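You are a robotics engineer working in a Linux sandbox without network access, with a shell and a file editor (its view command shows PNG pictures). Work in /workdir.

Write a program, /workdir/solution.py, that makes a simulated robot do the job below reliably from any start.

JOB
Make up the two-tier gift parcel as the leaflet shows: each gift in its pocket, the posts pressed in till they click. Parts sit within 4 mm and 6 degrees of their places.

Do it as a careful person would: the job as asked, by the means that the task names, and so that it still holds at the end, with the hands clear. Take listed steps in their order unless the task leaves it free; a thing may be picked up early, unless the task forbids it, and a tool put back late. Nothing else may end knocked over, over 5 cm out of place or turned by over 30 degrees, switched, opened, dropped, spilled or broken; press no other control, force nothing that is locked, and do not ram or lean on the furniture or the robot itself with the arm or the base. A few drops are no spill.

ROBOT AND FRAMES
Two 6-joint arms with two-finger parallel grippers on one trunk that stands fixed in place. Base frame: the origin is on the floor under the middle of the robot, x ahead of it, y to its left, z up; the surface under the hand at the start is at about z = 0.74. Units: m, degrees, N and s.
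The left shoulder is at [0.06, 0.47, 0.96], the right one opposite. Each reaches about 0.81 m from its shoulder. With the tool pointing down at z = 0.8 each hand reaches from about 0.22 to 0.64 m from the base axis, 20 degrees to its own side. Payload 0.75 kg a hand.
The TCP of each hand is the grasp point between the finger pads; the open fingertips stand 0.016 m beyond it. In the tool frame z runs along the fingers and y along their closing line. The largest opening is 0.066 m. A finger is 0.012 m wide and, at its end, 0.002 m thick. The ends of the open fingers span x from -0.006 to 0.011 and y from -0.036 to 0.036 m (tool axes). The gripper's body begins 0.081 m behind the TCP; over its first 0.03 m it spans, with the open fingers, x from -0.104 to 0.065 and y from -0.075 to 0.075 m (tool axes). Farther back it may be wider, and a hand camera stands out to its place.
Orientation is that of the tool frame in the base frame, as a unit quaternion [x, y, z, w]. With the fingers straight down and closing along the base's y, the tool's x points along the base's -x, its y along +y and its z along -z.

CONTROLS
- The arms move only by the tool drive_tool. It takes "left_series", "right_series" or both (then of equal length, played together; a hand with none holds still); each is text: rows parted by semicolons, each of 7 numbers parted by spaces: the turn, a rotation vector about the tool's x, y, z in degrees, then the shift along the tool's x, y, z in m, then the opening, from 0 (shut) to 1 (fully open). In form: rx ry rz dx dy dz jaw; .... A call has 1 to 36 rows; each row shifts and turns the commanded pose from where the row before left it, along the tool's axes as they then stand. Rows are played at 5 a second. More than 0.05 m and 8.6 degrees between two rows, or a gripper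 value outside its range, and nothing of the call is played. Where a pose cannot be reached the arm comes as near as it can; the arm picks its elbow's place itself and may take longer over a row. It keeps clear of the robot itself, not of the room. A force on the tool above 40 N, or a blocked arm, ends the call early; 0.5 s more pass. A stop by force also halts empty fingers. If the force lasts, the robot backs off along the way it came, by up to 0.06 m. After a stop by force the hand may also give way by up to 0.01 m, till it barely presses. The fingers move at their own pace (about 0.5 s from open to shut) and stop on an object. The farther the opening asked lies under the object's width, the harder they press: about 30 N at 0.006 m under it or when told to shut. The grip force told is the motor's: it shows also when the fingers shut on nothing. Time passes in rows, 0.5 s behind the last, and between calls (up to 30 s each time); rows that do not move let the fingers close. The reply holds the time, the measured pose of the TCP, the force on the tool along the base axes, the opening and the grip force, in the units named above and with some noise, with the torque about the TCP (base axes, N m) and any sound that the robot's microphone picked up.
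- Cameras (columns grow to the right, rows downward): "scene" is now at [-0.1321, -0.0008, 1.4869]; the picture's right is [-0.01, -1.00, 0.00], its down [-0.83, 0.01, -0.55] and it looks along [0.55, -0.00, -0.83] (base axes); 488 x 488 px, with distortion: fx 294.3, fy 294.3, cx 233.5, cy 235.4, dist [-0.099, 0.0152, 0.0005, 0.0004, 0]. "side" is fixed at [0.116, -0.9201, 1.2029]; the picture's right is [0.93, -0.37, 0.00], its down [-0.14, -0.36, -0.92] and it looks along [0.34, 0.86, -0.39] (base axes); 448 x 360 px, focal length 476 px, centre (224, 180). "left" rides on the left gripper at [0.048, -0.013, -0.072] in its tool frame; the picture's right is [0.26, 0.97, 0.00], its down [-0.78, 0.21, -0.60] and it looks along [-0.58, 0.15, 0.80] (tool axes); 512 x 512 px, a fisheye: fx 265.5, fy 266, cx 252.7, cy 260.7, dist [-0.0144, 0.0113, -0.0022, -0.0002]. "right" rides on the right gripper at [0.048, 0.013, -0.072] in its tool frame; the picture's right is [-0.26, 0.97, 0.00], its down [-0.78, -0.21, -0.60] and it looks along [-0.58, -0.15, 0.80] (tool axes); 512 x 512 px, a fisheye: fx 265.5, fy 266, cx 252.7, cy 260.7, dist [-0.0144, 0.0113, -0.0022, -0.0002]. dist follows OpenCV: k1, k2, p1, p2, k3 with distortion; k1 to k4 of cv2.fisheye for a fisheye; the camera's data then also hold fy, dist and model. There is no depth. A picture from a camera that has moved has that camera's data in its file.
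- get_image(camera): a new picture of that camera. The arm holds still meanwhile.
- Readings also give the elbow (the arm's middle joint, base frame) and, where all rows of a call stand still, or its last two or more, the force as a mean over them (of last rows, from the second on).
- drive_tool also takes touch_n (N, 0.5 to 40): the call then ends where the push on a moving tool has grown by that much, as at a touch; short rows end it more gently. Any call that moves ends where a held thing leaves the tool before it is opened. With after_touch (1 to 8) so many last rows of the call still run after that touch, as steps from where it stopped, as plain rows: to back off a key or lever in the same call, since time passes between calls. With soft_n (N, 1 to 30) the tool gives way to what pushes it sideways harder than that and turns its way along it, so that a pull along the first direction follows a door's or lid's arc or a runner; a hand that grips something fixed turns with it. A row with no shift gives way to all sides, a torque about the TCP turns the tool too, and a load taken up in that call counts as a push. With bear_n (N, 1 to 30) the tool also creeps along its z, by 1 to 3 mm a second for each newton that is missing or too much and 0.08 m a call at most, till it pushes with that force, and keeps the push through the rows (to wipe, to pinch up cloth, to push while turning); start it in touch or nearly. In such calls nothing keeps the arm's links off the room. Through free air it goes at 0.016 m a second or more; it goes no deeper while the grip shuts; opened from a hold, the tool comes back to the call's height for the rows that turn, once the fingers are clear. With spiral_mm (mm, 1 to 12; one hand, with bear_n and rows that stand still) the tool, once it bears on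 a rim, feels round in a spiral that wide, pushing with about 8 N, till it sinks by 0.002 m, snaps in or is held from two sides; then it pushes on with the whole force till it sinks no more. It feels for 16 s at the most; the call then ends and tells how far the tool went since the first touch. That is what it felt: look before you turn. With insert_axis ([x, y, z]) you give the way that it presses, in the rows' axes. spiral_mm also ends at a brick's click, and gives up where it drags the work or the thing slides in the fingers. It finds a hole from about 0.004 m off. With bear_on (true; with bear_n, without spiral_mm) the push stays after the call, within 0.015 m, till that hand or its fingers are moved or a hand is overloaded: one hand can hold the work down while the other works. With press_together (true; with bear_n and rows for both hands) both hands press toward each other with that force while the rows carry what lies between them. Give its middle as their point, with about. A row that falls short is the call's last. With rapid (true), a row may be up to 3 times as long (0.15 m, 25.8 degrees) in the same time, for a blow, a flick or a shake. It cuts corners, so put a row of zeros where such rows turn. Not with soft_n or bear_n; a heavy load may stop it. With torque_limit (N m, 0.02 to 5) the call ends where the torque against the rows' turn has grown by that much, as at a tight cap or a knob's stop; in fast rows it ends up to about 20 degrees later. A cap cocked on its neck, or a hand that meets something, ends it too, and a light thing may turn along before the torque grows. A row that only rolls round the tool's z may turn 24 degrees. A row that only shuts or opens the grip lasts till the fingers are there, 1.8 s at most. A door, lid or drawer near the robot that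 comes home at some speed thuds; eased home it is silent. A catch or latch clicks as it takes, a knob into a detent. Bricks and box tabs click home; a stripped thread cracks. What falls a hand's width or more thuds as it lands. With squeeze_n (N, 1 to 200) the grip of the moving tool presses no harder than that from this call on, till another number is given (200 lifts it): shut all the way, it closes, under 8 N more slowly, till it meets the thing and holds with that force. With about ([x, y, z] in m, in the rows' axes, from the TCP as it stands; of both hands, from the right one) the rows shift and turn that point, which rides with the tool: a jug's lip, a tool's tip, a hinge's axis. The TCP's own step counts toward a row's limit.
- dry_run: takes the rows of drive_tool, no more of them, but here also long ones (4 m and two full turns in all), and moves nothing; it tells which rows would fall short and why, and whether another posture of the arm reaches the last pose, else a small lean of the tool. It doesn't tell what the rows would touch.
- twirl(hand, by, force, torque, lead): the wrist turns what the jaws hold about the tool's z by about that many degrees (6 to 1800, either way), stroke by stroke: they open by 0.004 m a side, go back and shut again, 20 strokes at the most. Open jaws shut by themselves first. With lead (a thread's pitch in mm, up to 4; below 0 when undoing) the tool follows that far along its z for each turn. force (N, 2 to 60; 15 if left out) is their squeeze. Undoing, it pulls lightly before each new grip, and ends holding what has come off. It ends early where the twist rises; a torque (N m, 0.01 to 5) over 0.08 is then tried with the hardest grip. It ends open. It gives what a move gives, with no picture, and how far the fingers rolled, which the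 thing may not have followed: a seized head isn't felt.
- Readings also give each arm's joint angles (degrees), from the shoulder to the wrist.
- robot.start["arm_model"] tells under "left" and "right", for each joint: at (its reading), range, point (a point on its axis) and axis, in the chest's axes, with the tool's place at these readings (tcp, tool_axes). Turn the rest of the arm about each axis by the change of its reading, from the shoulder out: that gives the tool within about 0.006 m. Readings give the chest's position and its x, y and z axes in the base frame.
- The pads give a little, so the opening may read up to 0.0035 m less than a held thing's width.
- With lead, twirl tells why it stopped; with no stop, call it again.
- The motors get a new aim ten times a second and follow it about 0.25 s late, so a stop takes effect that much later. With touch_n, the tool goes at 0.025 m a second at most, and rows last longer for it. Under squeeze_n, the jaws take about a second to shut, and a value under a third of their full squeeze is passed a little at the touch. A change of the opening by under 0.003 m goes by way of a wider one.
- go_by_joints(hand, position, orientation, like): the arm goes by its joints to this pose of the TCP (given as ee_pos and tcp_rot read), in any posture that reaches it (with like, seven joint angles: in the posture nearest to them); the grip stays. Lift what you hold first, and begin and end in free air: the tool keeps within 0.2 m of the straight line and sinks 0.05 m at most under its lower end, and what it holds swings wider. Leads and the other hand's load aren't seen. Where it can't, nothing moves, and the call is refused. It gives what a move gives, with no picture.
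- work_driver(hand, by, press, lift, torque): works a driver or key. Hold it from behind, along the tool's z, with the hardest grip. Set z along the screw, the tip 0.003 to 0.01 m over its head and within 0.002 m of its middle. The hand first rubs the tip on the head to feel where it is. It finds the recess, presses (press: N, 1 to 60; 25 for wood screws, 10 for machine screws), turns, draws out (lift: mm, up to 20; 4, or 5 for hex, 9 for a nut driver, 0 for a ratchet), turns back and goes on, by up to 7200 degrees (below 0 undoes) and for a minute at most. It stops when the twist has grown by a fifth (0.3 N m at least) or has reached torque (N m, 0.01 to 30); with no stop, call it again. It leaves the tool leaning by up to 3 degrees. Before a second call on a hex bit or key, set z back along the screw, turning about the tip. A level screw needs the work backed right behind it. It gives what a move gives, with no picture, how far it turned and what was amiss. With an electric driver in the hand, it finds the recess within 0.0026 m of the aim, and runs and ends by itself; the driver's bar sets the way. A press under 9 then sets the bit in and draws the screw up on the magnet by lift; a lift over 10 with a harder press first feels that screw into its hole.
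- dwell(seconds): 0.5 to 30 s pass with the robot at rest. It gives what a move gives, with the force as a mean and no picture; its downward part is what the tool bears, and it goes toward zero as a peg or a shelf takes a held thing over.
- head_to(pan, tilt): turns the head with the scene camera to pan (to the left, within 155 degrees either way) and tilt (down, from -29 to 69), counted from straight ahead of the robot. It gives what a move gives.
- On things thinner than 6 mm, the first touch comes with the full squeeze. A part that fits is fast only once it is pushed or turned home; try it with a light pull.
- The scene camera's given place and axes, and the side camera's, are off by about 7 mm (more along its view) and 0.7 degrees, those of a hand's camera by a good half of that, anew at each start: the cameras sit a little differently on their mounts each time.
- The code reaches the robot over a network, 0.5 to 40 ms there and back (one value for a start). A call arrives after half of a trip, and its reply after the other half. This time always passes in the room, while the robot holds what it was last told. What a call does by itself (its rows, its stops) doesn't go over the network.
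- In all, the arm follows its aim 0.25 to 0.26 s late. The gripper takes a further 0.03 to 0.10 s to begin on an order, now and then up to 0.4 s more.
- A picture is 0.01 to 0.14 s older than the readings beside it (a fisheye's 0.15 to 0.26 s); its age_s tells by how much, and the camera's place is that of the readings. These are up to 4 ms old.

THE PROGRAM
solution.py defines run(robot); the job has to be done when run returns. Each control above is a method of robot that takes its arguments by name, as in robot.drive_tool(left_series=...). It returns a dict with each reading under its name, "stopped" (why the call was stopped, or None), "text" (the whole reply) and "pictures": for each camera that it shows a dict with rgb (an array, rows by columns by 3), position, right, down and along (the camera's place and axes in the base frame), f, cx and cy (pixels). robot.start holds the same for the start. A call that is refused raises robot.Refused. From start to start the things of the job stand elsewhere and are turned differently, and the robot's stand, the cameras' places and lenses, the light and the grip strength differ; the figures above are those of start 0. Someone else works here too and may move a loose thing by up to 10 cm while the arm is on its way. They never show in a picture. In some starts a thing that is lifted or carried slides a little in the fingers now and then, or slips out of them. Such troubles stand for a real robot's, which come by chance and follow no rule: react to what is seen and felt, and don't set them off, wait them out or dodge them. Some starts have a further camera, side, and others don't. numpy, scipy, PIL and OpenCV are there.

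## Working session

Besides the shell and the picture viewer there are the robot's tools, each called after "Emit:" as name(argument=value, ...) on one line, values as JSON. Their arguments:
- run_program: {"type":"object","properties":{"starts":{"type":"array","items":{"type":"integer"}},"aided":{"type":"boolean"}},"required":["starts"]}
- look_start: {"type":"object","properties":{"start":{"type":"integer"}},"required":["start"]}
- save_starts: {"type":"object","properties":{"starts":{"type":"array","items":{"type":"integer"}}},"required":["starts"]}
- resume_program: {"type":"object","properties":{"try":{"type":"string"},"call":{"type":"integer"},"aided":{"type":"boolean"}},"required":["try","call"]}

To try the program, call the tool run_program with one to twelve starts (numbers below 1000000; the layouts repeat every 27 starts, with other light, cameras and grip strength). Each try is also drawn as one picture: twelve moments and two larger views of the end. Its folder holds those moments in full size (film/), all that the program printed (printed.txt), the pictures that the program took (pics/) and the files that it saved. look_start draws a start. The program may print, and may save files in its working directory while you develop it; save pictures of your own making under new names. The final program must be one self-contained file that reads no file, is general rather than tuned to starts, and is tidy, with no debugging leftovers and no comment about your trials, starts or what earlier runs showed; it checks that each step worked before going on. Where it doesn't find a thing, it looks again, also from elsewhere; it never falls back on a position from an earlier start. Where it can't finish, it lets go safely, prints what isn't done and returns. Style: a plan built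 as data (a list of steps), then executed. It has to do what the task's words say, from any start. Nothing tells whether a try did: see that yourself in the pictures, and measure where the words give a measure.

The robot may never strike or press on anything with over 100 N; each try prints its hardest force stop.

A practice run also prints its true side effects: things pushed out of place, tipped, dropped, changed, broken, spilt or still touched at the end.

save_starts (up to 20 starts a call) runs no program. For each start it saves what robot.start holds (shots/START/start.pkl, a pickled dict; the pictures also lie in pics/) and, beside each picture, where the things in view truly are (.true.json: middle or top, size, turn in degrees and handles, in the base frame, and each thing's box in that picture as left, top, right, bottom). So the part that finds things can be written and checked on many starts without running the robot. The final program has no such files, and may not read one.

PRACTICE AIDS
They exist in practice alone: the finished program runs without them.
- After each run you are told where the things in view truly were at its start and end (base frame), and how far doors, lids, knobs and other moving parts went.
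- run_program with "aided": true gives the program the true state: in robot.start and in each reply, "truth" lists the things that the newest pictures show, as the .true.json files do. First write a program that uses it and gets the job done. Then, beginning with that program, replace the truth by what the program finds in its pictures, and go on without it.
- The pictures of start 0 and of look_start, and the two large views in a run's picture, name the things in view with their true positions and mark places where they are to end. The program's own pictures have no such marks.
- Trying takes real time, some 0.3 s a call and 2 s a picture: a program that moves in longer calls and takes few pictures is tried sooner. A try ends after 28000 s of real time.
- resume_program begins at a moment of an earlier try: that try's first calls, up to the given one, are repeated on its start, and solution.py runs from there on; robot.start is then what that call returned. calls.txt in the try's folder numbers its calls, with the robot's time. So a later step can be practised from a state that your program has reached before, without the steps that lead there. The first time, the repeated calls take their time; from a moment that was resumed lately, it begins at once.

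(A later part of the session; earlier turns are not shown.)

```bash
cd /workdir/dev; cat src/g_finding.py src/h_world.py
```

```text
# ---------------------------------------------------------------- finding things

MAP_PITCH = 3 * MM
MAP_XS, MAP_YS = np.arange(0.1, 0.92, MAP_PITCH), np.arange(-0.75, 0.75, MAP_PITCH)
BOARD = 8 * MM
GIFT_BOARD = Solid(block((-160, 160), (-130, 130), (-8, 0)), pitch=0.1)
PARTS_BOARD = Solid(block((-160, 160), (-140, 140), (-8, 0)), pitch=0.1)
HOLDERS = Solid(block((9, 42), (-38, 133), (0, 14)), block((15, 36), (-138, -52), (0, 10)),
                block((107, 134), (98, 126), (0, 17)), block((107, 134), (-126, -98), (0, 17)), pitch=0.1)
HOLDER_PLACES = {POST: block([25], (-22, 24, 70, 116), [0]), SIGN: block([25], [-95], [0]), ARCH: block([120], [0], [0])}
LEAFLET = Solid(np.vstack([block((-3, 260), (-213, 213), [0]), block([115], (-213, 213), [275])]), pitch=0.1)


def match(image, points, signs, yaws, height):
    """The level pose at which a pattern of signed points best fits a map of the table, with its score."""
    half, best = int(norm(points).max() / MAP_PITCH) + 1, (-np.inf, None)
    image = np.float32(image).reshape(len(MAP_XS), len(MAP_YS))
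    for yaw in yaws:
        template = np.zeros((2 * half + 1,) * 2, np.float32)
        np.add.at(template, tuple(np.round(carry(turn("z", yaw), points)[:, :2].T / MAP_PITCH).astype(int) + half), signs)
        _, score, _, (j, i) = cv2.minMaxLoc(cv2.filter2D(image, -1, template, borderType=cv2.BORDER_CONSTANT))
        best = max(best, (score / abs(signs).sum(), shift(MAP_XS[i], MAP_YS[j], height) @ turn("z", yaw)), key=first)
    return best


def match_rectangle(image, xs, ys, yaws, height, band=9):
    """The pose of a rectangle that is high in the map just inside its outline, and low just outside."""
    points = grid(*(np.arange(low - band + 0.5, high + band) for low, high in (xs, ys)), [0])
    inside = np.min([points[:, 0] - xs[0], xs[1] - points[:, 0], points[:, 1] - ys[0], ys[1] - points[:, 1]], axis=0)
    return match(image, points[inside < band] * MM, np.sign(inside[inside < band]), yaws, height)[1]


def mosaic(views, height):
    """The colours of a level plane: the median over the views that show it from near."""
    points = grid(MAP_XS, MAP_YS, [height])
    colours, counts = np.full((len(views), len(points), 3), 255, np.uint8), 0
    for layer, view in zip(colours, views):
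        pixels = view.project(points)
        seen = (sample(view.open, pixels) > 0) & (norm(points - view.eye) < 0.55)
        layer[seen], counts = sample(view.rgb, pixels[seen]), counts + seen
    median = np.sort(colours, axis=0)[counts // 2, np.arange(len(points))] * (counts > 0)[:, None]
    return np.float32(median).reshape(len(MAP_XS), len(MAP_YS), 3)


def find_fixtures(views):
    """The boards, their holders and the leaflet, and the pose of the table's near edge."""
    colours = mosaic(views, TABLE + BOARD)
    wood, paleness = likeness(colours, "wood"), np.log(colours[..., 1:].mean(-1) + 5)
    around = cv2.GaussianBlur(paleness * wood, (0, 0), 6) / (cv2.GaussianBlur(wood, (0, 0), 6) + 1e-6)
    relief, yaws = np.clip(paleness - around, -0.12, 0.12) * wood, np.arange(-12, 12.1, 0.75)
    gift_board = match_rectangle(relief * (MAP_YS > -0.05), (-160, 160), (-130, 130), yaws, TABLE + BOARD)
    parts_board = match_rectangle(relief * (MAP_YS < 0.0), (-160, 160), (-140, 140), yaws, TABLE + BOARD)
    colours = mosaic(views, TABLE)
    wood, paper = likeness(colours, "wood"), likeness(colours, "paper")
    leaflet = match_rectangle((paper - wood) * (MAP_XS > 0.45)[:, None], (0, 400), (-210, 210), yaws[::2], TABLE, band=15)
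    tint = np.minimum(1 - colours.min(-1) / (colours.max(-1) + 1), 0.4) * wood - 0.25 * colours.any(-1)
    edge = match_rectangle(tint * (MAP_XS < 0.45)[:, None], (0, 400), (-450, 450), yaws[8:-8], TABLE, band=15)
    return {GIFT_BOARD: gift_board, PARTS_BOARD: parts_board, HOLDERS: parts_board, LEAFLET: leaflet}, edge


def spot_tray(view, tray, height, bodies):
    """The level pose at which a tray best explains the green in a view of the whole table."""
    points = grid(MAP_XS, MAP_YS, [height])
    votes = (2 * greenness(sample(view.rgb, view.project(points))) - 1) * view.sees(points, bodies)
    score, pose = match(votes, *tray.pattern(np.array([0, 0, 9.0]), MAP_PITCH / 2), range(0, 360, 4), height)
    if score < 0.3:
        raise Trouble(f"the {tray.name} is not in sight")
    fits = [fit(tray, pose @ turn("z", flip), [view], spread(8, 8, 5, 0.7, 0.7, 4), (3, 2, 2)) for flip in (0, 180)]
    pose = level(max(fits, key=lambda found: found.matched).pose)
    return shift(z=height - pose[2, 3]) @ pose


def sight_tray(view, tray, pose):
    """Fits a tray in a view whose camera may point some degrees off."""
    points, signs = tray.pattern(carry(inverse(pose), view.eye), 6 * MM)
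    seen = view.sees(carry(pose, points), view.own_hand())
    green = cv2.GaussianBlur(2 * greenness(view.rgb.astype(np.float32)) - 1, (0, 0), 3)
    swing = grid(np.arange(-10.5, 10.6, 1.5), np.arange(-10.5, 10.6, 1.5), (-4, 0, 4)).T
    poses = view.pose @ turn("x", swing[0]) @ turn("y", swing[1]) @ turn("z", swing[2]) @ inverse(view.pose) @ pose
    scores = sample(green, view.project(carry(poses, points[seen]))) @ signs[seen]
    return fit(tray, poses[scores.argmax()], [view], spread(30, 30, 30, 8, 8, 8), (8, 6, 4, 2, 2))


def in_sight(view, kind, pose, bodies):
    """The share of a part that a view can show."""
    return view.sees(carry(pose, kind.skin[:20]), [*bodies, *view.own_hand()]).mean()


def best_views(views, kind, pose, bodies, count=6):
    """The views that show most of a part, and show it largest."""
    worth = [in_sight(view, kind, pose, bodies) / norm(view.eye - pose[:3, 3]) for view in views]
    return [views[index] for index in np.argsort(worth)[::-1][:count] if worth[index] >= 0.3 * max(worth)]


def votes_for(kind, rest, ground, views):
    """For each place on a map of the ground, how well the views agree on a patch of the part's paint above it."""
    middle = kind.resting(rest, (0, 0, 0))[2, 3]
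    span = 0.3 * np.ptp(carry(rest, kind.pieces[0] if kind is ARCH else kind.corners)[:, 2])
    points = ground + grid([0], [0], [middle - span, middle, middle + span])[:, None, None]
    shown, total = 0, 3.0
    for view in views:
        pixels = view.project(points)
        weights = sample(view.open, pixels) / np.maximum(norm(points - view.eye), 0.25) ** 2
        shown = shown + sample(view.painted(kind.paints[0], bool(kind.seal)), pixels) / 255 * weights
        total = total + weights
    votes, size = (shown / total).mean(0), np.median(np.ptp(kind.pieces[0], axis=0)) / (ground[1, 0, 0] - ground[0, 0, 0])
    return cv2.GaussianBlur(votes, (0, 0), 0.25 * size) - cv2.GaussianBlur(votes, (0, 0), size + 1)


def turn_seal_up(kind, pose, views, bodies):
    """Turns the pose end over end if the gold seal shows at its foot, or is missing at its top."""
    evidence = 3 * pose[2, 2]
    for view, end in itertools.product(views, (1, -1)):
        points = carry(pose, block((-4, 0, 4), (-4, 0, 4), [end * kind.seal / MM]))
        sight = view.eye - points.mean(0)
        facing = end * unit(sight) @ pose[:3, 2]
        if facing > 0.2 and view.sees(points, [*bodies, *view.own_hand()]).all():
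            gold = likeness(sample(view.rgb, view.project(points)), "gold", view.balance).mean()
            evidence += end * np.clip(6 * gold - 0.5, -1, 1) * facing / norm(sight)
    return pose if evidence >= 0 else pose @ turn("y", 180)


def refine(kind, pose, views, bodies, doubt=spread(8, 8, 4, 8, 8, 15), reaches=(7, 5, 3, 2, 2), needs=12, **options):
    """Fits a part from a rough pose; gives how sure the find is, which needs some edge points, and the pose."""
    found = fit(kind, pose, views, doubt, reaches, bodies, **options)
    refine.note = fit.note  #D
    check = fit(kind, found.pose, found.views, doubt * 1e-3, (5,), bodies)
    filling = max(kind.filling(found.pose, found.views, bodies), 0)
    return check.quality * filling * (check.matched >= needs), found.pose


def track(kind, pose, views, bodies, doubts, **options):
    """Fits a part with the smaller of two doubts, unless the larger clearly suits the views better."""
    near = refine(kind, pose, views, bodies, doubts[0], (7, 5, 3, 2, 2), **options)
    far = refine(kind, pose, views, bodies, doubts[1], (18, 14, 10, 7, 4, 3, 2), 60, **options)
    track.loose = bool(far[0] > 1.15 * near[0] + 0.03)  #D
    return far if far[0] > 1.15 * near[0] + 0.03 else near


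def climb(kind, pose, views):
    """Shifts and tips a resting part till it best fills its paint; gives that filling and the pose."""
    ground = carry(pose, kind.corners)[:, 2].min()
    for scale in (1, 1, 0.7, 0.5, 0.3):
        x, y, rx, ry, rz = (scale * np.r_[np.zeros((1, 5)), np.random.randn(90, 5)] * [4 * MM, 4 * MM, 7, 7, 8]).T
        poses = shift(*pose[:3, 3]) @ shift(x, y) @ turn("x", rx) @ turn("y", ry) @ turn("z", rz) @ shift(*-pose[:3, 3]) @ pose
        poses[:, 2, 3] += ground - carry(poses, kind.corners)[..., 2].min(1)
        scores = kind.filling(poses, views)
        pose = poses[scores.argmax()]
    return scores.max(), pose


def examine(kind, place, views, bodies):
    """How sure it is that a part rests about the given place, and its pose there."""
    views = best_views(views, kind, kind.resting(UPRIGHT, place), bodies)
    steps = np.linspace(-0.5, 0.5, 7) * min(norm(kind.corners[:, :2]).max() + 0.008, 0.05)
    x, y, yaw = grid(steps, steps, np.arange(0, 360, 15)).T
    guesses = []
    for rest in kind.rests:
        chosen = yaw < (360 / (kind.turns or 360) if abs(rest[2, 2]) > 0.5 else 180 if kind.seal else 360)
        poses = shift(*place) @ shift(x[chosen], y[chosen]) @ turn("z", yaw[chosen]) @ kind.resting(rest, (0, 0, 0))
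        scores = kind.filling(poses, views)
        guesses.append((scores.max(), poses[scores.argmax()]))
    guesses = [climb(kind, pose, views) if score > 0.15 else (score, pose) for score, pose in guesses]
    floor = max(0.3, max(guesses, key=first)[0] - 0.15)
    sureness, pose = max([refine(kind, pose, views, bodies) for score, pose in guesses if score > floor],
                         key=first, default=(0.0, None))
    return sureness, turn_seal_up(kind, pose, views, bodies) if kind.seal and sureness else pose


# ---------------------------------------------------------------- calibration

BLIND_HEIGHT, BLIND_REACH = 0.93, 0.68      # where the hands keep till they know what stands on the table


def calibration_postures(arm, target, count):
    """Postures in which the fingers point at the target, as unlike each other as can be."""
    distance, tilt, sway, roll = grid((0.18, 0.23, 0.28, 0.33), range(0, 61, 15), (-25, 0, 25), range(-60, 61, 30)).T
    poses = (shift(*target) @ turn("z", heading(target - arm.shoulder)) @ turn("y", 180 - tilt)
             @ turn("x", sway) @ turn("z", roll) @ shift(z=-distance))
    hand = carry(poses, np.r_[HAND_BODY.corners, np.zeros((1, 3))])
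    joints = arm.solve(poses[arm.reaches(poses) & (hand[..., 2].min(1) > BLIND_HEIGHT) & (hand[..., 0].max(1) < BLIND_REACH)])
    scaled = joints / (joints.std(0) + 3)
    chosen = [norm(scaled - scaled.mean(0)).argmin()]
    while len(chosen) < min(count, len(joints)):
        chosen.append(norm(scaled[:, None] - scaled[chosen]).min(1).argmax())
    return joints[chosen]


def colour_balance(views):
    """The gains at which a camera shows the table top in its usual colour."""
    pixels = np.vstack([view.rgb[::6, ::6].reshape(-1, 3) for view in views])
    pixels = pixels[likeness(pixels, "wood") > 0.5]
    darker = pixels[np.argsort(pixels[:, 1])[len(pixels) // 5:len(pixels) // 2]]
    return np.array([154, 122, 88]) / np.median(darker, axis=0)


def calibrate_mount(arm, views):
    """Finds the camera's place on the hand from the edges of the fingertips."""
    steady = copy.copy(views[0])
    steady.rgb = np.mean([view.rgb for view in views], axis=0).astype(np.float32)
    steady.pose, steady.tool = arm.told_mount, None
    tips = FingerTips(np.mean([view.width for view in views]))
    fits = [fit(tips, shift(*start), [steady], spread(8, 8, 12, 0.5, 0.5, 0.5), (14, 9, 5, 3, 2))
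            for start in grid((-6, 0, 6), (-6, 0, 6), (-8, 0, 8)) * MM]
    found = max(fits, key=lambda each: each.matched)
    arm.mount = inverse(found.pose) @ arm.told_mount
    return found


def calibrate_arms(arms, sightings, poses):
    """Finds the arms' errors, and where the trays stand, from sightings (arm, view, tray, fit)."""
    trays, data = list(poses), []
    for arm, view, tray, found in sightings:
        scatter = inverse(found.information) + np.diag(spread(0.3, 0.3, 0.3, 0.06, 0.06, 0.06) ** 2)
        data.append((arms.index(arm), view.joints, trays.index(tray), arm.mount @ inverse(view.pose) @ found.pose,
                     np.linalg.cholesky(inverse(scatter)).T))
    which, joints, where, seen, weights = map(np.array, zip(*data))

    def adopt(values):
        for arm, (base, offsets, flange) in zip(arms, values[:36].reshape(2, 3, 6)):
            arm.base = arm.told_base @ twist(base * spread(4, 3, 1.5, 0.25, 0.4, 0))
            arm.offsets = offsets * [0.5, 0.5, 0.5, 2.5, 2.5, 2.5]
            arm.flange = twist(flange * spread(1, 1, 1, 0.15, 0.15, 0))
        return np.array([poses[tray] @ twist(change * spread(20, 20, 0.5 if tray is LARGE_TRAY else 3, 0, 0, 3))
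                         for tray, change in zip(trays, values[36:].reshape(-1, 6))])

    def misfit(values):
        true = adopt(values)[where]
        found = np.array([arm.forward(joints) for arm in arms])[which, np.arange(len(which))] @ seen
        errors = np.c_[found[:, :3, 3] - true[:, :3, 3], untwist(found @ inverse(true))[:, 3:]]
        return np.r_[(weights @ errors[..., None]).ravel(), values]

    values = least_squares(misfit, np.zeros(36 + 6 * len(trays))).x
    result = least_squares(misfit, values, loss="soft_l1", f_scale=2.0)
    return dict(zip(trays, adopt(result.x))), result


# ---------------------------------------------------------------- what stands where

SURE, FAIRLY_SURE = 0.3, 0.2      # how sure a new find must be, and how sure one in the expected place


@dataclass(eq=False)
class Seat:
    """A part's place in a tray."""
    kind: Kind
    tray: Tray
    local: np.ndarray       # the part's pose in the tray's frame
    depth: float            # how far it goes in
    clicks: bool = False


def seats(kinds, tray, hollows, depth=None, clicks=False):
    depth = depth or tray.depth
    return [Seat(kind, tray, shift(hollow.x * MM, hollow.y * MM, kind.foot - depth), depth, clicks)
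            for kind, hollow in zip(kinds, hollows)]


@dataclass(eq=False)
class Part:
    kind: Kind
    local: np.ndarray       # the pose in the host's frame
    host: object = None     # the tray that it sits in, or the arm that holds it
    seat: Seat = None

    @property
    def pose(self):
        return self.host.pose @ self.local if self.host else self.local

    @pose.setter
    def pose(self, pose):
        self.local = inverse(self.host.pose) @ pose if self.host else pose

    def attach(self, host, seat=None):
        pose = self.pose
        self.host, self.seat = host, seat
        self.pose = pose


class Terrain:
    """The heights of bodies on the table, each grown by several margins."""

    MARGINS = np.array([1.5, 4, 8, 16]) * MM
    CELL, CORNER, SHAPE = 2 * MM, np.array([0.0, -0.8]), np.array([500, 800])

    def __init__(self, fixed, movable=()):
        self.movable = list(movable)
        self.heights = np.tile(np.float32(TABLE + self.MARGINS), (*self.SHAPE, 1))
        self.owners = np.full(self.heights.shape, -1, np.int8)
        owned = [(-1, *body) for body in fixed] + [(index, part.kind, part.pose) for index, part in enumerate(movable)]
        for owner, solid, pose in owned:
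            for corners, planes in zip(solid.pieces, solid.planes):
                self.add(owner, carry(pose, corners), planes @ inverse(pose))

    def add(self, owner, corners, planes):
        low, high = self.cells(np.array([corners.min(0) - 0.02, corners.max(0) + 0.02]))
        window = tuple(map(slice, low, high))
        places = np.dstack(np.mgrid[window]) * self.CELL + self.CORNER
        slopes = np.where(abs(planes[:, 2]) < 1e-6, 1e-6, planes[:, 2])
        limits = (self.MARGINS[:, None] - (places @ planes[:, :2].T + planes[:, 3])[:, :, None]) / slopes
        top, bottom = limits[..., slopes > 0].min(-1), limits[..., slopes < 0].max(-1)
        higher = (top > bottom) & (top > self.heights[window])
        self.heights[window][higher], self.owners[window][higher] = top[higher], owner

    def cells(self, points):
        return np.clip(np.int32((points[..., :2] - self.CORNER) / self.CELL + 0.5), 0, self.SHAPE - 1)

    def under(self, points):
        """The height of what lies under the points."""
        return self.heights[(*np.moveaxis(self.cells(points), -1, 0), 0)] - self.MARGINS[0]

    def room(self, points):
        """How many of the margins each point keeps."""
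        return (points[..., 2:] > self.heights[tuple(np.moveaxis(self.cells(points), -1, 0))]).sum(-1)

    def hits(self, points, margins):
        """For each set of points, which movable parts, and last whether any fixed body, are within the margins."""
        where = *np.moveaxis(self.cells(points), -1, 0), margins
        inside, hit = points[..., 2] < self.heights[where], np.zeros((len(points), len(self.movable) + 1), bool)
        hit[inside.nonzero()[0], self.owners[where][inside]] = True
        return hit


class World:
    """What is known to stand on the table."""

    def __init__(self):
        self.parts, self.fixtures, self.edge = [], {}, None
        self.under_way = False      # whether any part has been picked up

    def loose(self, kind):
        return [part for part in self.parts if part.kind is kind and not part.host]

    def tray(self, kind):
        for part in self.parts:
            if part.kind is kind:
                return part
        raise Trouble(f"the {kind.name} is not found")

    def seated(self, seat):
        return any(part.seat is seat for part in self.parts)

    def bodies(self, but=()):
        return [(part.kind, part.pose) for part in self.parts if part not in but] + list(self.fixtures.items())

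    def screens(self, but=()):
        """The bodies that can hide a part."""
        return [body for body in self.bodies(but) if body[0] not in (GIFT_BOARD, PARTS_BOARD)]

    def terrain(self, but=(), more=()):
        movable = [part for kind in GIFTS for part in self.loose(kind) if part not in but]
        return Terrain([*self.bodies([*but, *movable]), *more], movable)

    def inland(self, points):
        """How far the points lie from the table's near edge."""
        return carry(inverse(self.edge), points)[..., 0]

    def settled(self, kind, pose):
        """The nearby pose in which a part rests flat on the table or a board, if there is one."""
        up = pose[2, :3]
        flat = unit(up * [1, 1, 0]) if not kind.turns and abs(up[2]) < 0.5 else np.sign(up) * (abs(up) == abs(up).max())
        rest = pose @ twist(np.r_[0, 0, 0, unit(np.cross(flat, up)) * np.arccos(min(flat @ up, 1))])
        points = carry(rest, kind.points)
        points = points[points[:, 2] < points[:, 2].min() + MM]
        over = [board.distance(carry(inverse(place), points) * [1, 1, 0] - [0, 0, BOARD / 2]) < -MM
                for board, place in self.fixtures.items() if board in (GIFT_BOARD, PARTS_BOARD)]
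        share = np.any(over, axis=0).mean()
        drop = points[:, 2].min() - TABLE - BOARD * (share > 0)
        return shift(z=-drop) @ rest if flat @ up > 0.985 and abs(drop) < 4.5 * MM and not 0 < share < 0.6 else None

    def refit(self, part, views, screens=()):
        """Fits a part anew where it is thought to rest, and tells whether it is there."""
        kind, screens = part.kind, [*self.screens([part]), *screens]
        views, settled = best_views(views, kind, part.pose, screens), self.settled(kind, part.pose)
        if isinstance(kind, Tray):
            doubts = spread(1.5, 1.5, 1, 0.3, 0.3, 0.4), spread(8, 8, 1, 0.3, 0.3, 5)
        else:
            doubts = spread(2, 2, 1, *[2 if settled is None else 0.4] * 2, 3), spread(8, 8, 4, 6, 6, 12)
        sureness, pose = track(kind, part.pose if settled is None else settled, views, screens, doubts)
        trace('  refit',kind.name,len(views),'%.2f'%sureness,off(pose,part.pose),'loose'*track.loose,'unsettled'*(settled is None)); [shot(v,'refit %s %.2f'%(kind.name,sureness),(kind,pose),(kind,part.pose)) for v in views[:2]]  #D
        if sureness > FAIRLY_SURE:
            part.pose = pose
        return sureness > FAIRLY_SURE

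    def landmarks(self, tray):
        """A tray and the parts that are fast in it."""
        return [(part.kind, part.pose) for part in self.parts if part is tray or (part.host is tray and part.seat.clicks)]

    def sits(self, part, views):
        """Whether a part is in its seat, unless the views clearly show otherwise."""
        screens = self.screens([part])
        views = [view for view in views if in_sight(view, part.kind, part.pose, screens) > 0.3]
        if not views:
            return True
        sureness, pose = track(part.kind, part.pose, best_views(views, part.kind, part.pose, screens, 4), screens,
                               (spread(1.5, 1.5, 1, 1, 1, 2), spread(8, 8, 10, 8, 8, 8)))
        astray = norm((pose - part.pose)[:3, 3]) > 5 * MM or (part.kind.turns and angle_between(pose, part.pose) > 6)
        trace('  sits',part.kind.name,len(views),'%.2f'%sureness,off(pose,part.pose),'loose'*track.loose); shot(views[0],'sits %s %.2f'%(part.kind.name,sureness),(part.kind,pose),(part.kind,part.pose))  #D
        return sureness > 0.2 * FAIRLY_SURE and not (astray and sureness > SURE)

    def lacking(self):
        """The kinds of the parts whose whereabouts are not known."""
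        return list((Counter(seat.kind for seat in SEATS) - Counter(part.kind for part in self.parts)).elements())

    def place_of(self, seat):
        return self.tray(seat.tray).pose @ seat.local

    def add(self, kind, pose):
        """Enters a found part; one that lies in a seat for it, and needs no click, is taken as seated."""
        self.parts.append(Part(kind, pose))
        for seat in SEATS:
            if seat.kind is kind and not seat.clicks and norm((self.place_of(seat) - pose)[:3, 3]) < HOME and lean(pose) < 8:
                self.parts[-1] = Part(kind, seat.local, self.tray(seat.tray), seat)

    def seek(self, views, least):
        """Looks for the parts that are lacking; gives the best doubtful pose for each kind not found."""
        kinds = self.lacking()
        ground = grid(MAP_XS[::2], MAP_YS[::2], [0.0]).reshape(len(MAP_XS[::2]), -1, 3)
        ground[..., 2] = Terrain([body for body in self.bodies() if body[0] not in (HOLDERS, LEAFLET)]).under(ground)
        left, right = (norm((ground - shoulder)[..., :2]) for shoulder in SHOULDERS.values())
        off_leaflet = LEAFLET.distance(carry(inverse(self.fixtures[LEAFLET]), ground + [0, 0, 0.02])) > 0
        possible, screens, finds = ((left < 0.88) | (right < 0.62)) & (self.inland(ground) > 0) & off_leaflet, self.screens(), []
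        for kind in dict.fromkeys(kinds):
            votes = np.max([votes_for(kind, rest, ground, views) for rest in kind.rests[:2]], axis=0)
            likely = possible & (votes > max(0.02, 0.25 * votes[possible].max()))
            places = peaks(votes[likely], ground[likely], kinds.count(kind) + 5, 0.035)
            places += [carry(self.fixtures[HOLDERS], place) for place in HOLDER_PLACES.get(kind, ())]
            places += [self.place_of(seat)[:3, 3] - [0, 0, kind.foot] for seat in SEATS
                       if self.under_way and seat.kind.foot == kind.foot and not self.seated(seat)]
            finds += [(*examine(kind, place, views, screens), kind) for place in places]
        doubtful = {}
        for sureness, pose, kind in sorted(finds, key=first, reverse=True):
            if sureness > 0 and kind in kinds and self.has_room(kind, pose):
                trace('  find',kind.name,'%.2f'%sureness,pose[:3,3]*1e3,'lean %.0f'%lean(pose),'+' if sureness > least else '')  #D
                if sureness > least:
                    self.add(kind, pose)
                    kinds.remove(kind)
                else:
                    doubtful.setdefault(kind, pose)
        return list(doubtful.values())

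    def has_room(self, kind, pose):
        """Whether a part could be at the pose without lying inside something known."""
        points = carry(pose, kind.skin)
        inside = [solid.distance(carry(inverse(place), points)) < -MM for solid, place in self.bodies() if solid is not HOLDERS]
        return np.any([points[:, 2] < TABLE - 4 * MM, *inside], axis=0).mean() < 0.15
```

```bash
cd /workdir/dev; cat src/i_planning.py; sed -n 1,215p src/j_packer.py
```

```text
# ---------------------------------------------------------------- planning

MOVE_COST, ASIDE_COST = 3.0, 4.5
CRAMP_COSTS = np.array([0, 1.8, 0.5, 0.1, 0])     # by the margins that a finger keeps; the hand's body needs one more
LIFT = 30 * MM


@dataclass
class Move:
    """One carry of a part."""
    cost: float
    part: Part
    arm: Arm
    grasp: Grasp
    way: list               # poses of the part; the last is its goal
    blockers: list          # gifts that must be set aside first
    swept: np.ndarray       # points that the move needs free


def hand_costs(terrain, tools, openings):
    """How cramped the hand is at each pose, and what it would hit."""
    fingers = finger_skin(openings)
    points = carry(tools, np.concatenate([fingers, np.broadcast_to(BODY_SKIN, (len(tools), *BODY_SKIN.shape))], axis=1))
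    is_body = np.int8(np.arange(points.shape[1]) >= fingers.shape[1])
    hits = terrain.hits(points, is_body)
    costs = CRAMP_COSTS[np.maximum(terrain.room(points) - is_body, 0)].max(1) + ASIDE_COST * hits.sum(1)
    return np.where(hits[:, -1], np.inf, costs), hits


def hold_costs(arms, kind, pose, terrain):
    """The cost of holding a part at a pose: by arm, symmetry and grasp."""
    tools = pose @ kind.symmetries[:, None] @ np.array([grasp.pose for grasp in kind.grasps])
    openings = np.array([grasp.opening for grasp in kind.grasps])
    costs = np.full((len(arms), *tools.shape[:2]), np.inf)
    for index, arm in enumerate(arms):
        chosen = (tools[..., 2, 2] < -0.35) & (norm(arm.wrist(tools)) < FULL_REACH)
        chosen[chosen] = arm.reaches(tools[chosen]) & arm.reaches(shift(z=0.6 * LIFT) @ tools[chosen])
        costs[index][chosen] = arm.strain(tools[chosen]) + hand_costs(terrain, tools[chosen], openings[chosen.nonzero()[1]])[0]
    return costs


def free_spots(world, terrain, kind, keep_free):
    """Level, open places: some that suit each arm, and some that both arms reach."""
    places = np.c_[grid(*map(range, terrain.SHAPE)) * terrain.CELL + terrain.CORNER, np.zeros(terrain.SHAPE.prod())]
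    places[:, 2] = terrain.under(places)
    heights = np.float32(places[:, 2]).reshape(terrain.SHAPE)
    empty = heights < TABLE + BOARD + 2 * MM
    empty[tuple(terrain.cells(keep_free).T)] = False
    even = cv2.morphologyEx(heights, cv2.MORPH_GRADIENT, np.ones((3, 3))) < 2 * MM
    room, flat = (cv2.distanceTransform(np.uint8(mask), cv2.DIST_L2, 3).ravel() * terrain.CELL for mask in (empty, empty & even))
    suits = (flat > kind.radius) & (world.inland(places) > 0.06) & (abs(places[:, 1]) < 0.52)
    places, room = places[suits], np.minimum(room[suits], 0.12)
    left, right = (norm((places - shoulder)[:, :2]) for shoulder in SHOULDERS.values())
    return [spot for reach, count in ((left, 4), (right, 1), (np.maximum(left, right), 3))
            for spot in peaks(room - np.maximum(0.5 * (reach - 0.48), 0) - np.maximum(0.35 - reach, 0), places, count, 0.06)]


def plan_move(world, arms, part, goal, by_stages, keep_free=np.zeros((0, 3)), whim=0.0):
    """The first move of the cheapest way for a part to its goal, or with no goal to any free spot.

    By stages, the part may be set down on the way: to grasp it anew, stand it up or hand it over.
    """
    kind, terrain = part.kind, world.terrain([part])
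    rests = [UPRIGHT] * (kind in GIFTS) + kind.rests[1:] * int(lean(part.pose) > 30)
    poses = [] if goal is None else [goal]
    for spot, rest in itertools.product(free_spots(world, terrain, kind, keep_free) if by_stages else [], rests):
        yaws = range(0, 360 // (kind.turns or 360), 15) if abs(rest[2, 2]) > 0.5 else range(0, 360, 30)
        poses += [shift(*spot) @ turn("z", yaw) @ kind.resting(rest, (0, 0, 0)) for yaw in yaws]
    holds = np.array([hold_costs(arms, kind, pose, terrain) for pose in [*poses, part.pose]])
    costs = holds.min(2)
    extras = MOVE_COST + np.array([grasp.cost for grasp in kind.grasps]) + whim * np.random.rand(len(kind.grasps))
    ends = np.where(np.arange(len(costs)) < (len(poses) if goal is None else 1), 0.0, np.inf)
    to_go = ends
    for _ in range(4):
        onward = costs + to_go[:, None, None]
        totals = costs + extras + onward[:-1].min(0, initial=np.inf)
        to_go = np.minimum(ends, totals.min((1, 2)))
    if np.isinf(to_go[-1]):
        return None
    arm, index = np.unravel_index(totals[-1].argmin(), totals.shape[1:])
    stage, grasp = onward[:-1, arm, index].argmin(), kind.grasps[index]
    taken, set_down = kind.symmetries[holds[[-1, stage], arm, :, index].argmin(1)]
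    tools = np.array([part.pose @ taken, poses[stage] @ set_down]) @ grasp.pose
    hits = hand_costs(terrain, tools, np.full(2, grasp.opening))[1].any(0)
    return Move(to_go[-1], part, arms[arm], replace(grasp, pose=taken @ grasp.pose), [poses[stage] @ set_down @ inverse(taken)],
                list(itertools.compress(terrain.movable, hits)), np.vstack(carry(tools, np.r_[BODY_SKIN, finger_skin(OPENING)])))


def plan_site(world, arms, places):
    """The move that takes the large tray to where the arms best reach its places; None if it can stay.

    Places are pairs of an arm's side and a point in the tray's frame.
    """
    tray = world.tray(LARGE_TRAY)
    terrain, rim = world.terrain([tray]), LARGE_TRAY.points[LARGE_TRAY.points[:, 2] < MM - LARGE_TRAY.foot]
    gap = (world.fixtures[GIFT_BOARD][:3, 3] + world.fixtures[PARTS_BOARD][:3, 3]) / 2
    x, y, yaw = grid(np.arange(0.1, 0.22, 0.005), np.arange(-0.08, 0.08, 0.005), range(0, 360, 15)).T
    sites = shift(gap[0] - world.inland(gap) + x, gap[1] + y, tray.pose[2, 3]) @ turn("z", yaw)
    sites = sites[world.inland(carry(sites, LARGE_TRAY.corners)).min(1) > 12 * MM]
    sites = np.r_[[tray.pose], sites[~terrain.hits(carry(shift(z=12 * MM) @ sites, rim), 2)[:, -1]]]
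    costs = angle_between(sites, tray.pose) / 45 + 2.0 * (np.arange(len(sites)) > 0)
    for side, point in places:
        costs += np.maximum(norm((carry(sites, point) - SHOULDERS[side])[:, :2]) - 0.6, 0) ** 3 / 0.07 ** 3
    best = None
    for index in np.argsort(costs)[:150]:
        for x, y in itertools.product((0, 0.5, 1), (0, -0.02, 0.02)):
            if costs[index] >= (best.cost if best else costs[0]):
                return best
            via = (1 - x) * tray.pose[:3, 3] + x * sites[index][:3, 3] + [0, y, 0]
            way = [tray.pose, *(shift(*(via - pose[:3, 3])) @ pose for pose in (tray.pose, sites[index])), sites[index]]
            poses = shift(z=20 * MM) @ np.vstack([[tray.pose], *(between(a, b, 8) for a, b in zip(way, way[1:]))])
            swept = carry(poses, rim)
            hits = terrain.hits(swept, 2).any(0) | np.r_[terrain.hits(swept, 3).any(0)[:-1], False]
            cost = costs[index] + 2.0 * hits.sum() + 10 * abs(y)
            for arm in arms if not hits[-1] and cost < (best.cost if best else costs[0]) else ():
                for grasp in LARGE_TRAY.grasps:
                    tools = poses[::4] @ grasp.pose
                    total = cost + arm.strain(tools).max() if arm.reaches(tools).all() else np.inf
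                    if total < (best.cost if best else costs[0]) and abs(np.diff(arm.solve(tools), axis=0)).max() < 120:
                        best = Move(total, tray, arm, grasp, way[1:], list(itertools.compress(terrain.movable, hits)), np.vstack(swept))
    return best


# ---------------------------------------------------------------- the work

UNKNOWN = Solid(block((150, 900), (-750, 750), (0, 120)), pitch=1.0), shift(z=TABLE)      # where a lost part may be
ARM_GAP = 35 * MM
# How far a held part may be off, along the tool's axes: if it has stayed put, and if it has slid.
IN_HAND = spread(1, 0.6, 1, 0.5, 1, 0.5), spread(6, 0.6, 6, 0.7, 7, 0.7)
WATCHED = spread(2, 2, 2, 1, 1.5, 1), spread(6, 3, 6, 2, 7, 2)
SURVEY = {"left": [(0.33, 0.02), (0.58, 0.02), (0.66, 0.25), (0.48, 0.22), (0.33, 0.25), (0.36, 0.48), (0.52, 0.48), (0.68, 0.46)],
          "right": [(0.5, -0.45), (0.52, -0.25), (0.58, -0.05), (0.36, -0.05)]}


def viewpoints(arm, target, rise, nearest):
    """Poses from which a hand's camera shows a point, with the bearing and the cost of each."""
    bearing, slope, distance, roll = grid(range(-105, 106, 15), range(30, 81, 10), (0, 0.04, 0.1, 0.17), (-30, 0, 30)).T
    tools = (shift(*target) @ turn("z", heading(target - arm.shoulder) + bearing) @ turn("y", 90 + slope)
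             @ turn("z", 90 + roll) @ shift(z=-nearest - distance) @ turn("x", -18) @ inverse(arm.mount))
    costs, chosen = abs(slope - rise) / 15 + 20 * distance + abs(roll) / 60, arm.reaches(tools)
    return tools[chosen], bearing[chosen], costs[chosen]


class Packer:
    """The skills from which the plan is made."""

    def __init__(self, robot):
        self.link, self.world = Link(robot), World()
        self.arms = [Arm(self.link, side) for side in SHOULDERS]
        self.sited = False
        self.taken_from = None      # the pose at which the last part was picked up
        self.whim = 0.0             # grows with each failure, so that another grasp is tried

    # ------------------------------------------------------------ going and looking

    def swing(self, arm, joints):
        """Goes to joint angles high above the table, before anything on it is known."""
        poses = arm.forward(np.linspace(arm.joints, joints, int(abs(joints - arm.joints).max() / 7) + 3)[1:])
        arm.follow(arm.nearest(shift(z=np.maximum(BLIND_HEIGHT - poses[:, 2, 3], 0)) @ poses), rests=2)

    def rise(self, arm, joints, height):
        """The way straight up from joint angles to a height."""
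        pose = arm.forward(joints)
        climb = max(height - pose[2, 3], 0)
        return arm.nearest(shift(z=np.linspace(0, climb, int(climb / 0.025) + 2)) @ pose)

    def route(self, arm, start, goal, terrain):
        """Joint angles that lead up, across as low as is clear, and down."""
        for height in np.arange(0.78, 1.2, 0.02):
            up, down = self.rise(arm, start, height), self.rise(arm, goal, height)[::-1]
            across = np.linspace(up[-1], down[0], 3 * int(abs((up[-1] - down[0]) / [4, 4, 5, 7, 7, 8]).max()) + 4)
            if not terrain.hits(arm.skin(across, arm.width), 3).any():
                return np.r_[up[1:], across[::3], down]
        raise Trouble(f"the {arm.side} arm finds no clear way")

    def travel(self, arm, joints, more=()):
        """Goes to joint angles, after the other arm has made way."""
        if abs(self.other(arm).joints - PARKED[self.other(arm).side]).max() > 8 and joints is not PARKED[arm.side]:
            self.park(self.other(arm), more)
        arm.follow(self.route(arm, arm.joints, joints, Terrain([*self.world.bodies([arm.load]), *more])), rests=2)
        if abs(arm.joints - joints).max() > 1.8:
            trace('  ASTRAY',arm.joints-joints)  #D
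            arm.aim_known = False
            arm.anchor()
            arm.slide(arm.forward(joints), rests=2)

    def park(self, arm, more=()):
        self.travel(arm, PARKED[arm.side], more)

    def look(self, arm):
        return View(self.link.picture(arm.side), arm)

    def look_at(self, arm, target, bearing=0):
        """A view of a point, as nearly as can be from the given side of the arm."""
        terrain = Terrain([*self.world.bodies(), UNKNOWN])
        tools, bearings, costs = viewpoints(arm, target, 55, 0.25)
        for joints in arm.solve(tools[np.argsort(costs + abs(bearings - bearing) / 30)]):
            skin = arm.skin(joints[None], OPENING)
            if not terrain.hits(skin, 3).any() and (self.world.fixtures or skin[..., 0].max() < BLIND_REACH):
                self.travel(arm, joints, [UNKNOWN])
                return [self.look(arm)]
        return []

    def watch(self, holder, rim):
        """Two views of an arm's load and of the rim below it, taken by the other arm from unlike sides."""
        arm, part, terrain = self.other(holder), holder.load, Terrain(self.world.bodies())
        marks = carry(part.pose, part.kind.skin)
        marks = marks[marks[:, 2] <= np.percentile(marks[:, 2], 30) + 5 * MM]
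        marks = np.r_[marks, marks * [1, 1, 0] + [0, 0, rim + 3 * MM]]
        taken = cKDTree(np.vstack(holder.skin(holder.nearest(shift(z=np.arange(-0.03, 0.07, 0.03)) @ holder.pose), OPENING)))

        def meets(joints):
            return np.isfinite(taken.query(arm.skin(joints, OPENING), distance_upper_bound=ARM_GAP)[0]).any(1)

        tools, bearings, costs = viewpoints(arm, np.r_[marks.mean(0)[:2], marks[:, 2].min()], 40, 0.14 + 0.7 * part.kind.radius)
        postures, screens = arm.solve(tools), [*self.world.screens([part]), *holder.bodies()]
        costs[terrain.hits(arm.skin(postures, OPENING), 3).any(1) | meets(postures)] = np.inf
        for index in np.flatnonzero(np.isfinite(costs)):
            costs[index] += 8 * hidden(carry(tools[index], arm.mount[:3, 3]), marks, screens).mean()
        alike, views = 6 * np.cos(np.radians(bearings[:, None] - bearings)) ** 2, []
        with_other = (alike + costs).min(1, initial=np.inf)
        arm.set_jaw(OPENING, rests=0)
        while len(views) < 2 and np.isfinite(costs).any():
            index = (costs + with_other).argmin()
            costs[index], path = np.inf, self.route(arm, arm.joints, postures[index], terrain)
            if not meets(np.r_[path, self.route(arm, postures[index], PARKED[arm.side], terrain)]).any():
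                arm.follow(path, rests=2)
                views.append(self.look(arm))
                with_other = alike[index]
        return views

    def other(self, arm):
        return self.arms[arm is self.arms[0]]

    def nearest_arm(self, pose):
        return min(self.arms, key=lambda arm: norm(arm.shoulder - pose[:3, 3]))

    # ------------------------------------------------------------ getting to know the table

    def spot_trays(self):
        """The rough poses of the trays that stand on the table, from the head's camera."""
        self.link.call("head_to", pan=8 * np.sin(9 * self.whim), tilt=48)
        scene, poses = View(self.link.picture("scene")), {}
        for tray, ground in [(LARGE_TRAY, TABLE), (SMALL_TRAY, TABLE + BOARD)][:2 - self.world.seated(UPPER_TIER)]:
            poses[tray] = spot_tray(scene, tray, ground + tray.foot, list(poses.items()))
        return poses

    def calibrate(self):
        """Finds the trays, and from many views of them the errors of the arms and their cameras."""
        for arm in self.arms:
            arm.anchor()
            self.swing(arm, PARKED[arm.side])
        poses, sightings = self.spot_trays(), []
        left, right = self.arms
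        for arm, counts in (right, {SMALL_TRAY: 4, LARGE_TRAY: 6}), (left, {LARGE_TRAY: 8}):
            views = []
            for tray, count in counts.items():
                for joints in calibration_postures(arm, poses[tray][:3, 3], count):
                    self.swing(arm, joints)
                    views.append(self.look(arm))
                    found = sight_tray(views[-1], tray, poses[tray])
                    if found.quality > 0.5:
                        sightings.append((arm, views[-1], tray, found))
            calibrate_mount(arm, views)
            arm.balance = colour_balance(views)
            if arm is right:
                self.swing(arm, PARKED[arm.side])
        poses, result = calibrate_arms(self.arms, sightings, poses)
        trace('  calibrated',len(sightings),'rms %.2f'%np.sqrt((result.fun**2).mean()),*[a.offsets for a in self.arms])  #D
        self.world.parts = [Part(tray, pose) for tray, pose in poses.items()]
        for arm, view, _, _ in sightings:
            view.attach(arm)
        return [view for _, view, _, _ in sightings]

    def survey(self):
        """Looks over the whole table, checks the known parts and seeks the others."""
        world, views = self.world, [] if self.world.parts else self.calibrate()
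        for arm in self.arms:
            for place in SURVEY[arm.side]:
                views += self.look_at(arm, np.r_[place, TABLE + 0.02], 40 * np.sin(9 * self.whim))
        world.fixtures, world.edge = find_fixtures(views)
        keep('survey',views)  #D
        for tray in map(world.tray, (LARGE_TRAY, SMALL_TRAY)):
            if not world.refit(tray, views):
                self.find_again(tray, views)
        for part in world.parts[2:]:
            if not (world.sits if part.seat else world.refit)(part, views):
                world.parts.remove(part)
        world.seek(views, 1.5 * SURE)
        for pose, bearing in itertools.product(world.seek(views, 1.2 * SURE), (-50, 0, 50)):
            views += self.look_at(self.nearest_arm(pose), pose[:3, 3], bearing)
        world.seek(views, 0.75 * SURE)
        if world.lacking():
            raise Trouble(f"a {world.lacking()[0].name} is not found")

    def find_again(self, tray, views):
        """Finds a tray that has been moved far."""
        self.stand_clear()
        before, tray.pose = tray.pose, self.spot_trays().get(tray.kind, tray.pose)
        if angle_between(before, tray.pose) > 90:
            tray.pose = tray.pose @ turn("z", 180)
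        if not self.world.refit(tray, views):
            tray.pose = before
            raise Trouble(f"the {tray.kind.name} is not found")

    def inspect(self, seats):
        """Looks at the parcel from four sides, and checks that the parts sit in their seats."""
        tray = self.world.tray(seats[0].tray)
        views = [view for arm in self.arms[::-1] for bearing in (-45, 45) for view in self.look_at(arm, tray.pose[:3, 3], bearing)]
        self.world.refit(tray, views)
        for part in self.world.parts:
            if part.seat in seats and not self.world.sits(part, views):
                raise Trouble(f"the {part.kind.name} does not sit in its place")

    def stand_clear(self):
        for arm in self.arms:
            self.park(arm, [UNKNOWN])

    # ------------------------------------------------------------ handling

    def pick(self, move):
        """Looks at the part from above, grasps it and lifts it."""
        arm, part, grasp, world = move.arm, move.part, move.grasp, self.world
        terrain, tool = Terrain(world.bodies()), part.pose @ grasp.pose
        hovers = arm.nearest(shift(z=np.arange(0.055, 0.25, 0.01)) @ tool)
        arm.set_jaw(OPENING, rests=0)
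        self.travel(arm, hovers[terrain.hits(arm.skin(hovers, OPENING), 3)[:, -1].argmin()])
        arm.anchor()
        views = [self.look(arm)]
        if not world.refit(part, views):
            raise Trouble(f"the {part.kind.name} has moved")
        tool = part.pose @ grasp.pose
        above = shift(*(LIFT * unit(np.cross(np.cross(tool[:3, 1], [0, 0, 1]), tool[:3, 1])))) @ tool
        arm.set_jaw(grasp.opening, rests=int(grasp.opening < OPENING))
        arm.slide(above, tool, step=7 * MM, rests=1, learn=True)
        trace('  at grasp',off(arm.pose,tool),'F',arm.push)  #D
        arm.set_jaw(0)
```

```bash
cd /workdir/dev; sed -n 216,440p src/j_packer.py; cat mk.sh; ls
```

```text
        trace('  closed %.1f of %.1f'%(arm.width*1e3,grasp.width*1e3),off(arm.pose,tool))  #D
        if not max(grasp.width - 5.5 * MM, 0.7 * MM) < arm.width < grasp.width + 3 * MM:
            raise Trouble(f"the fingers missed the {part.kind.name}")
        arm.held_width, self.taken_from, world.under_way = arm.width, part.pose, True
        astray = untwist(inverse(tool) @ arm.pose) * [1, 0, 1, 0, 1, 0]
        arm.load, part.host, part.local = part, arm, inverse(grasp.pose @ twist(astray))

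    def lift(self, arm, height=LIFT):
        arm.slide(shift(z=height) @ arm.pose, step=5 * MM, rests=1)

    def check_grip(self, arm, views, doubts=IN_HAND, landmarks=()):
        """Fits the held part anew, as it may have slid in the fingers; tells whether it was seen well."""
        part = arm.load
        sureness, pose = track(part.kind, part.pose, views, [*self.world.screens([part]), *fingers_at(arm.pose, arm.width)], doubts,
                               axes=arm.pose, landmarks=landmarks)
        trace('  in hand',len(views),'%.2f'%sureness,six(inverse(arm.pose)@pose@inverse(part.local)),'w %.1f'%(arm.width*1e3),'loose'*track.loose,*(refine.note if landmarks else ())); [shot(v,'hand %s %.2f'%(part.kind.name,sureness),(part.kind,pose),(part.kind,part.pose)) for v in views]  #D
        if sureness > 0.5 * FAIRLY_SURE:
            part.pose = pose
        return sureness > FAIRLY_SURE

    def release(self, arm, opening, host=None, seat=None):
        """Lets go and draws the hand up."""
        arm.load.attach(host, seat)
        arm.load = None
        arm.set_jaw(opening)
        arm.slide(shift(z=2 * LIFT) @ arm.pose, step=8 * MM, rests=2)
        arm.anchor()

    def hover(self, arm, goal, depth):
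        self.travel(arm, arm.nearest(shift(z=depth + LIFT) @ goal @ inverse(arm.load.local)))

    def put(self, arm, goal, opening, depth=0.0):
        self.lift(arm)
        self.hover(arm, goal, depth)
        self.check_grip(arm, [self.look(arm)])
        arm.poise(goal, depth)
        short = arm.land(goal, depth)
        trace('  set down, short %.1f'%(short*1e3))  #D
        self.release(arm, opening)

    def set_down(self, move):
        self.pick(move)
        self.put(move.arm, move.way[-1], move.grasp.opening)
        if not self.world.refit(move.part, [self.look(move.arm)]):
            raise Trouble(f"the {move.part.kind.name} did not stay where it was put")

    def let_go(self):
        """After a mishap: puts back what a hand still holds, and draws the hands up."""
        for arm in sorted(self.arms, key=lambda each: each.load is not None):
            if arm.load and arm.holds:
                self.put(arm, self.taken_from, arm.width + 14 * MM, 14 * MM * (arm.load.kind in HOLDER_PLACES and lean(self.taken_from) < 10))
            elif arm.load:
                arm.load.host, arm.load.local, arm.load = None, self.taken_from, None
            arm.set_jaw(arm.width + 14 * MM)
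            self.lift(arm, 2 * LIFT)
            arm.anchor()

    def line_up(self, arm, tray, local, depth, watched):
        """Poises the load over its place in a tray, after a look at both."""
        self.hover(arm, tray.pose @ local, depth)
        views = [self.look(arm)]
        seen = [self.check_grip(arm, views), self.world.refit(tray, views)]
        arm.poise(tray.pose @ local, depth)
        if watched or not all(seen):
            views = [*self.watch(arm, (tray.pose @ local)[2, 3] - arm.load.kind.foot + depth), self.look(arm)]
            if not self.world.refit(tray, views) and not seen[1]:
                trace('  TRAY UNSEEN')  #D
            self.check_grip(arm, views, WATCHED, self.world.landmarks(tray))

    def insert(self, move, seat):
        arm, part, world = move.arm, move.part, self.world
        tray = world.tray(seat.tray)
        local, plain = inverse(tray.pose) @ move.way[-1], part.kind in GIFTS and lean(part.pose) < 3
        self.pick(move)
        self.lift(arm)
        for attempt in range(5):
            self.line_up(arm, tray, local, seat.depth, attempt or not plain)
            goal, clicks = tray.pose @ local, self.link.clicks
            short = arm.land(goal, seat.depth)
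            trace('  LANDED',part.kind.name,'short %.1f'%(short*1e3),off(part.pose,goal))  #D
            if short < HOME:
                break
            self.lift(arm)
            arm.anchor()
        else:
            raise Trouble(f"the {part.kind.name} does not go in")
        while seat.clicks and self.link.clicks == clicks and arm.push < 14:
            arm.play(arm.told_joints(arm.aim) + [0, 0.3, 0.13, 0, 0, 0])
            trace('  press',off(part.pose,goal),arm.push,self.link.clicks-clicks)  #D
        self.release(arm, move.grasp.opening, tray, seat)
        part.local = local
        if not world.sits(part, [self.look(arm)]):
            self.inspect([seat])

    def clear_way(self, move, depth=0):
        """Sets aside one gift that stands in the way of a move, or in the way of that."""
        aside = plan_move(self.world, self.arms, move.blockers[0], None, True, move.swept, self.whim)
        if not aside or depth > 3:
            raise Trouble(f"the {move.blockers[0].kind.name} is in the way")
        trace_move(aside,'aside')  #D
        if aside.blockers:
            self.clear_way(replace(aside, swept=np.r_[aside.swept, move.swept]), depth + 1)
        else:
            self.set_down(aside)

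    # ------------------------------------------------------------ the steps

    def site_tray(self):
        """Sets the large tray down where both arms reach its places well."""
        if self.sited:
            return
        places = [("left" if seat.kind in GIFTS else "right",
                   (seat.local if seat.tray is LARGE_TRAY else UPPER_TIER.local @ seat.local)[:3, 3]) for seat in SEATS]
        for _ in range(8):
            move = plan_site(self.world, self.arms, places)
            if move: trace_move(move,'site')  #D
            if not move or not move.blockers:
                break
            self.clear_way(move)
        if move and not move.blockers:
            arm, tray = move.arm, move.part
            self.pick(move)
            way = [shift(z=20 * MM) @ pose @ inverse(tray.local) for pose in (tray.pose, *move.way)]
            arm.slide(way[0], step=3 * MM, rests=1)
            trace('  lifted',off(arm.pose,way[0]),arm.lead)  #D
            arm.slide(*way[1:], step=6 * MM, swivel=3, rests=2)
            trace('  carried',off(arm.pose,way[-1]),arm.lead)  #D
            self.check_grip(arm, [self.look(arm)])
            arm.poise(move.way[-1], 0.0)
            arm.land(move.way[-1], 0.0, TOUCH + 2)
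            self.release(arm, move.grasp.opening)
            tray.pose = move.way[-1]
            if not self.world.refit(tray, [self.look(arm)]):
                raise Trouble("the large tray did not stay where it was put")
        self.sited = True

    def fill(self, seat):
        """Brings a part of the right kind to its seat."""
        world = self.world
        for _ in range(8):
            goal, parts = world.place_of(seat), world.loose(seat.kind)
            if not parts:
                raise Trouble(f"no {seat.kind.name} is found")
            for by_stages in False, True:
                moves = [plan_move(world, self.arms, part, goal, by_stages, whim=self.whim) for part in parts]
                move = min(filter(None, moves), key=lambda each: each.cost, default=None)
                if move and move.cost < 2 * MOVE_COST + 1:
                    break
            if not move:
                raise Trouble(f"no way is found to bring the {seat.kind.name} to its place")
            trace_move(move,'fill')  #D
            if move.blockers:
                self.clear_way(move)
            elif norm(move.way[-1][:3, 3] - goal[:3, 3]) > MM:
                self.set_down(move)
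            else:
                return self.insert(move, seat)
        raise Trouble(f"the {seat.kind.name} does not get nearer to its place")

    def fill_all(self, seats):
        """Fills seats, the farthest from the arm that brings their parts first."""
        shoulder = SHOULDERS["left" if seats[0].kind in GIFTS else "right"]
        for seat in sorted(seats, key=lambda each: -norm(self.world.place_of(each)[:3, 3] - shoulder)):
            if not self.world.seated(seat):
                checkpoint(self,seat.kind.name)  #D
                self.fill(seat)


# ---------------------------------------------------------------- the plan

CARTONS = seats((TEA, COFFEE, DATES), LARGE_TRAY, CARTON_POCKETS)
JARS = seats((JAM, HONEY, JAM, HONEY), LARGE_TRAY, JAR_POCKETS)
POSTS = seats([POST] * 4, LARGE_TRAY, POST_HOLES, depth=14 * MM, clicks=True)
UPPER_TIER = Seat(SMALL_TRAY, LARGE_TRAY, shift(0, 35 * MM, 83 * MM + SMALL_TRAY.foot), 20 * MM)
SWEETS = seats((BLUE, PINK, ORANGE, PINK, BLUE), SMALL_TRAY, SWEET_POCKETS)
GREETING = seats([SIGN], SMALL_TRAY, [SLOT])
HANDLE = seats([ARCH], SMALL_TRAY, [SMALL_TRAY.insert])
SEATS = CARTONS + JARS + POSTS + [UPPER_TIER] + SWEETS + GREETING + HANDLE

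PLAN = [
    ("find the parts", Packer.survey),
    ("set the large tray within reach", Packer.site_tray),
    ("put the cartons in the back row", Packer.fill_all, CARTONS),
    ("put the jars in the front row", Packer.fill_all, JARS),
    ("press the posts in till they click", Packer.fill_all, POSTS),
    ("check the lower tier", Packer.inspect, CARTONS + JARS + POSTS),
    ("set the small tray on the posts", Packer.fill_all, [UPPER_TIER]),
    ("put the sweets in the small tray", Packer.fill_all, SWEETS),
    ("stand the sign in its slot", Packer.fill_all, GREETING),
    ("set the arch in its holes", Packer.fill_all, HANDLE),
    ("check the upper tier", Packer.inspect, SWEETS + GREETING + HANDLE),
    ("take the hands away", Packer.stand_clear),
]
MISHAPS_PER_STEP = 6


def execute(packer, plan):
    """Works through the plan, from its top again after each mishap; gives the steps left undone."""
    mishaps, index = Counter(), 0
    while index < len(plan) and mishaps[index] < MISHAPS_PER_STEP:
        words, skill, *arguments = plan[index]
        try:
            checkpoint(packer,words)  #D
            skill(packer, *arguments)
            index += 1
        except Trouble as trouble:
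            print(f"Could not {words}: {trouble}.")
            mishaps[index] += 1
            packer.whim, index = 0.5 * (mishaps[index] - 1), 0
            for _ in range(3):
                with contextlib.suppress(Trouble):
                    packer.let_go()
                    break
    return plan[index:]


def run(robot):
    packer = Packer(robot)
    undone = execute(packer, PLAN)
    if undone:
        with contextlib.suppress(Trouble):
            packer.stand_clear()
        print("Not done: " + "; ".join(words for words, *_ in undone) + ".")
    else:
        print("The parcel is made up.")
# usage: mk.sh STOP RESUME
cd /workdir/dev; (echo "import os; os.environ['OMP_NUM_THREADS']=os.environ['OPENBLAS_NUM_THREADS']='1'"; cat src/*.py h.py dbg.py; echo "STOP=${1:-9}; RESUME={$2}"; [ -n "$3" ] && cat $3) > ../solution.py; python3 -m py_compile ../solution.py
calib.py
dbg.py
e.py
ed.py
h.py
mk.sh
mont.py
o.sh
off.py
old
p1.py
plot.py
q.py
s.py
src
t1.py
t2.py
t3.py
w1.py
w2.py
w3.py
w4.py
w4.sh
w5.py
w6.py
w7.py
w8.py
x1.py
x2.py
x3.py
x4.py
y.py
```

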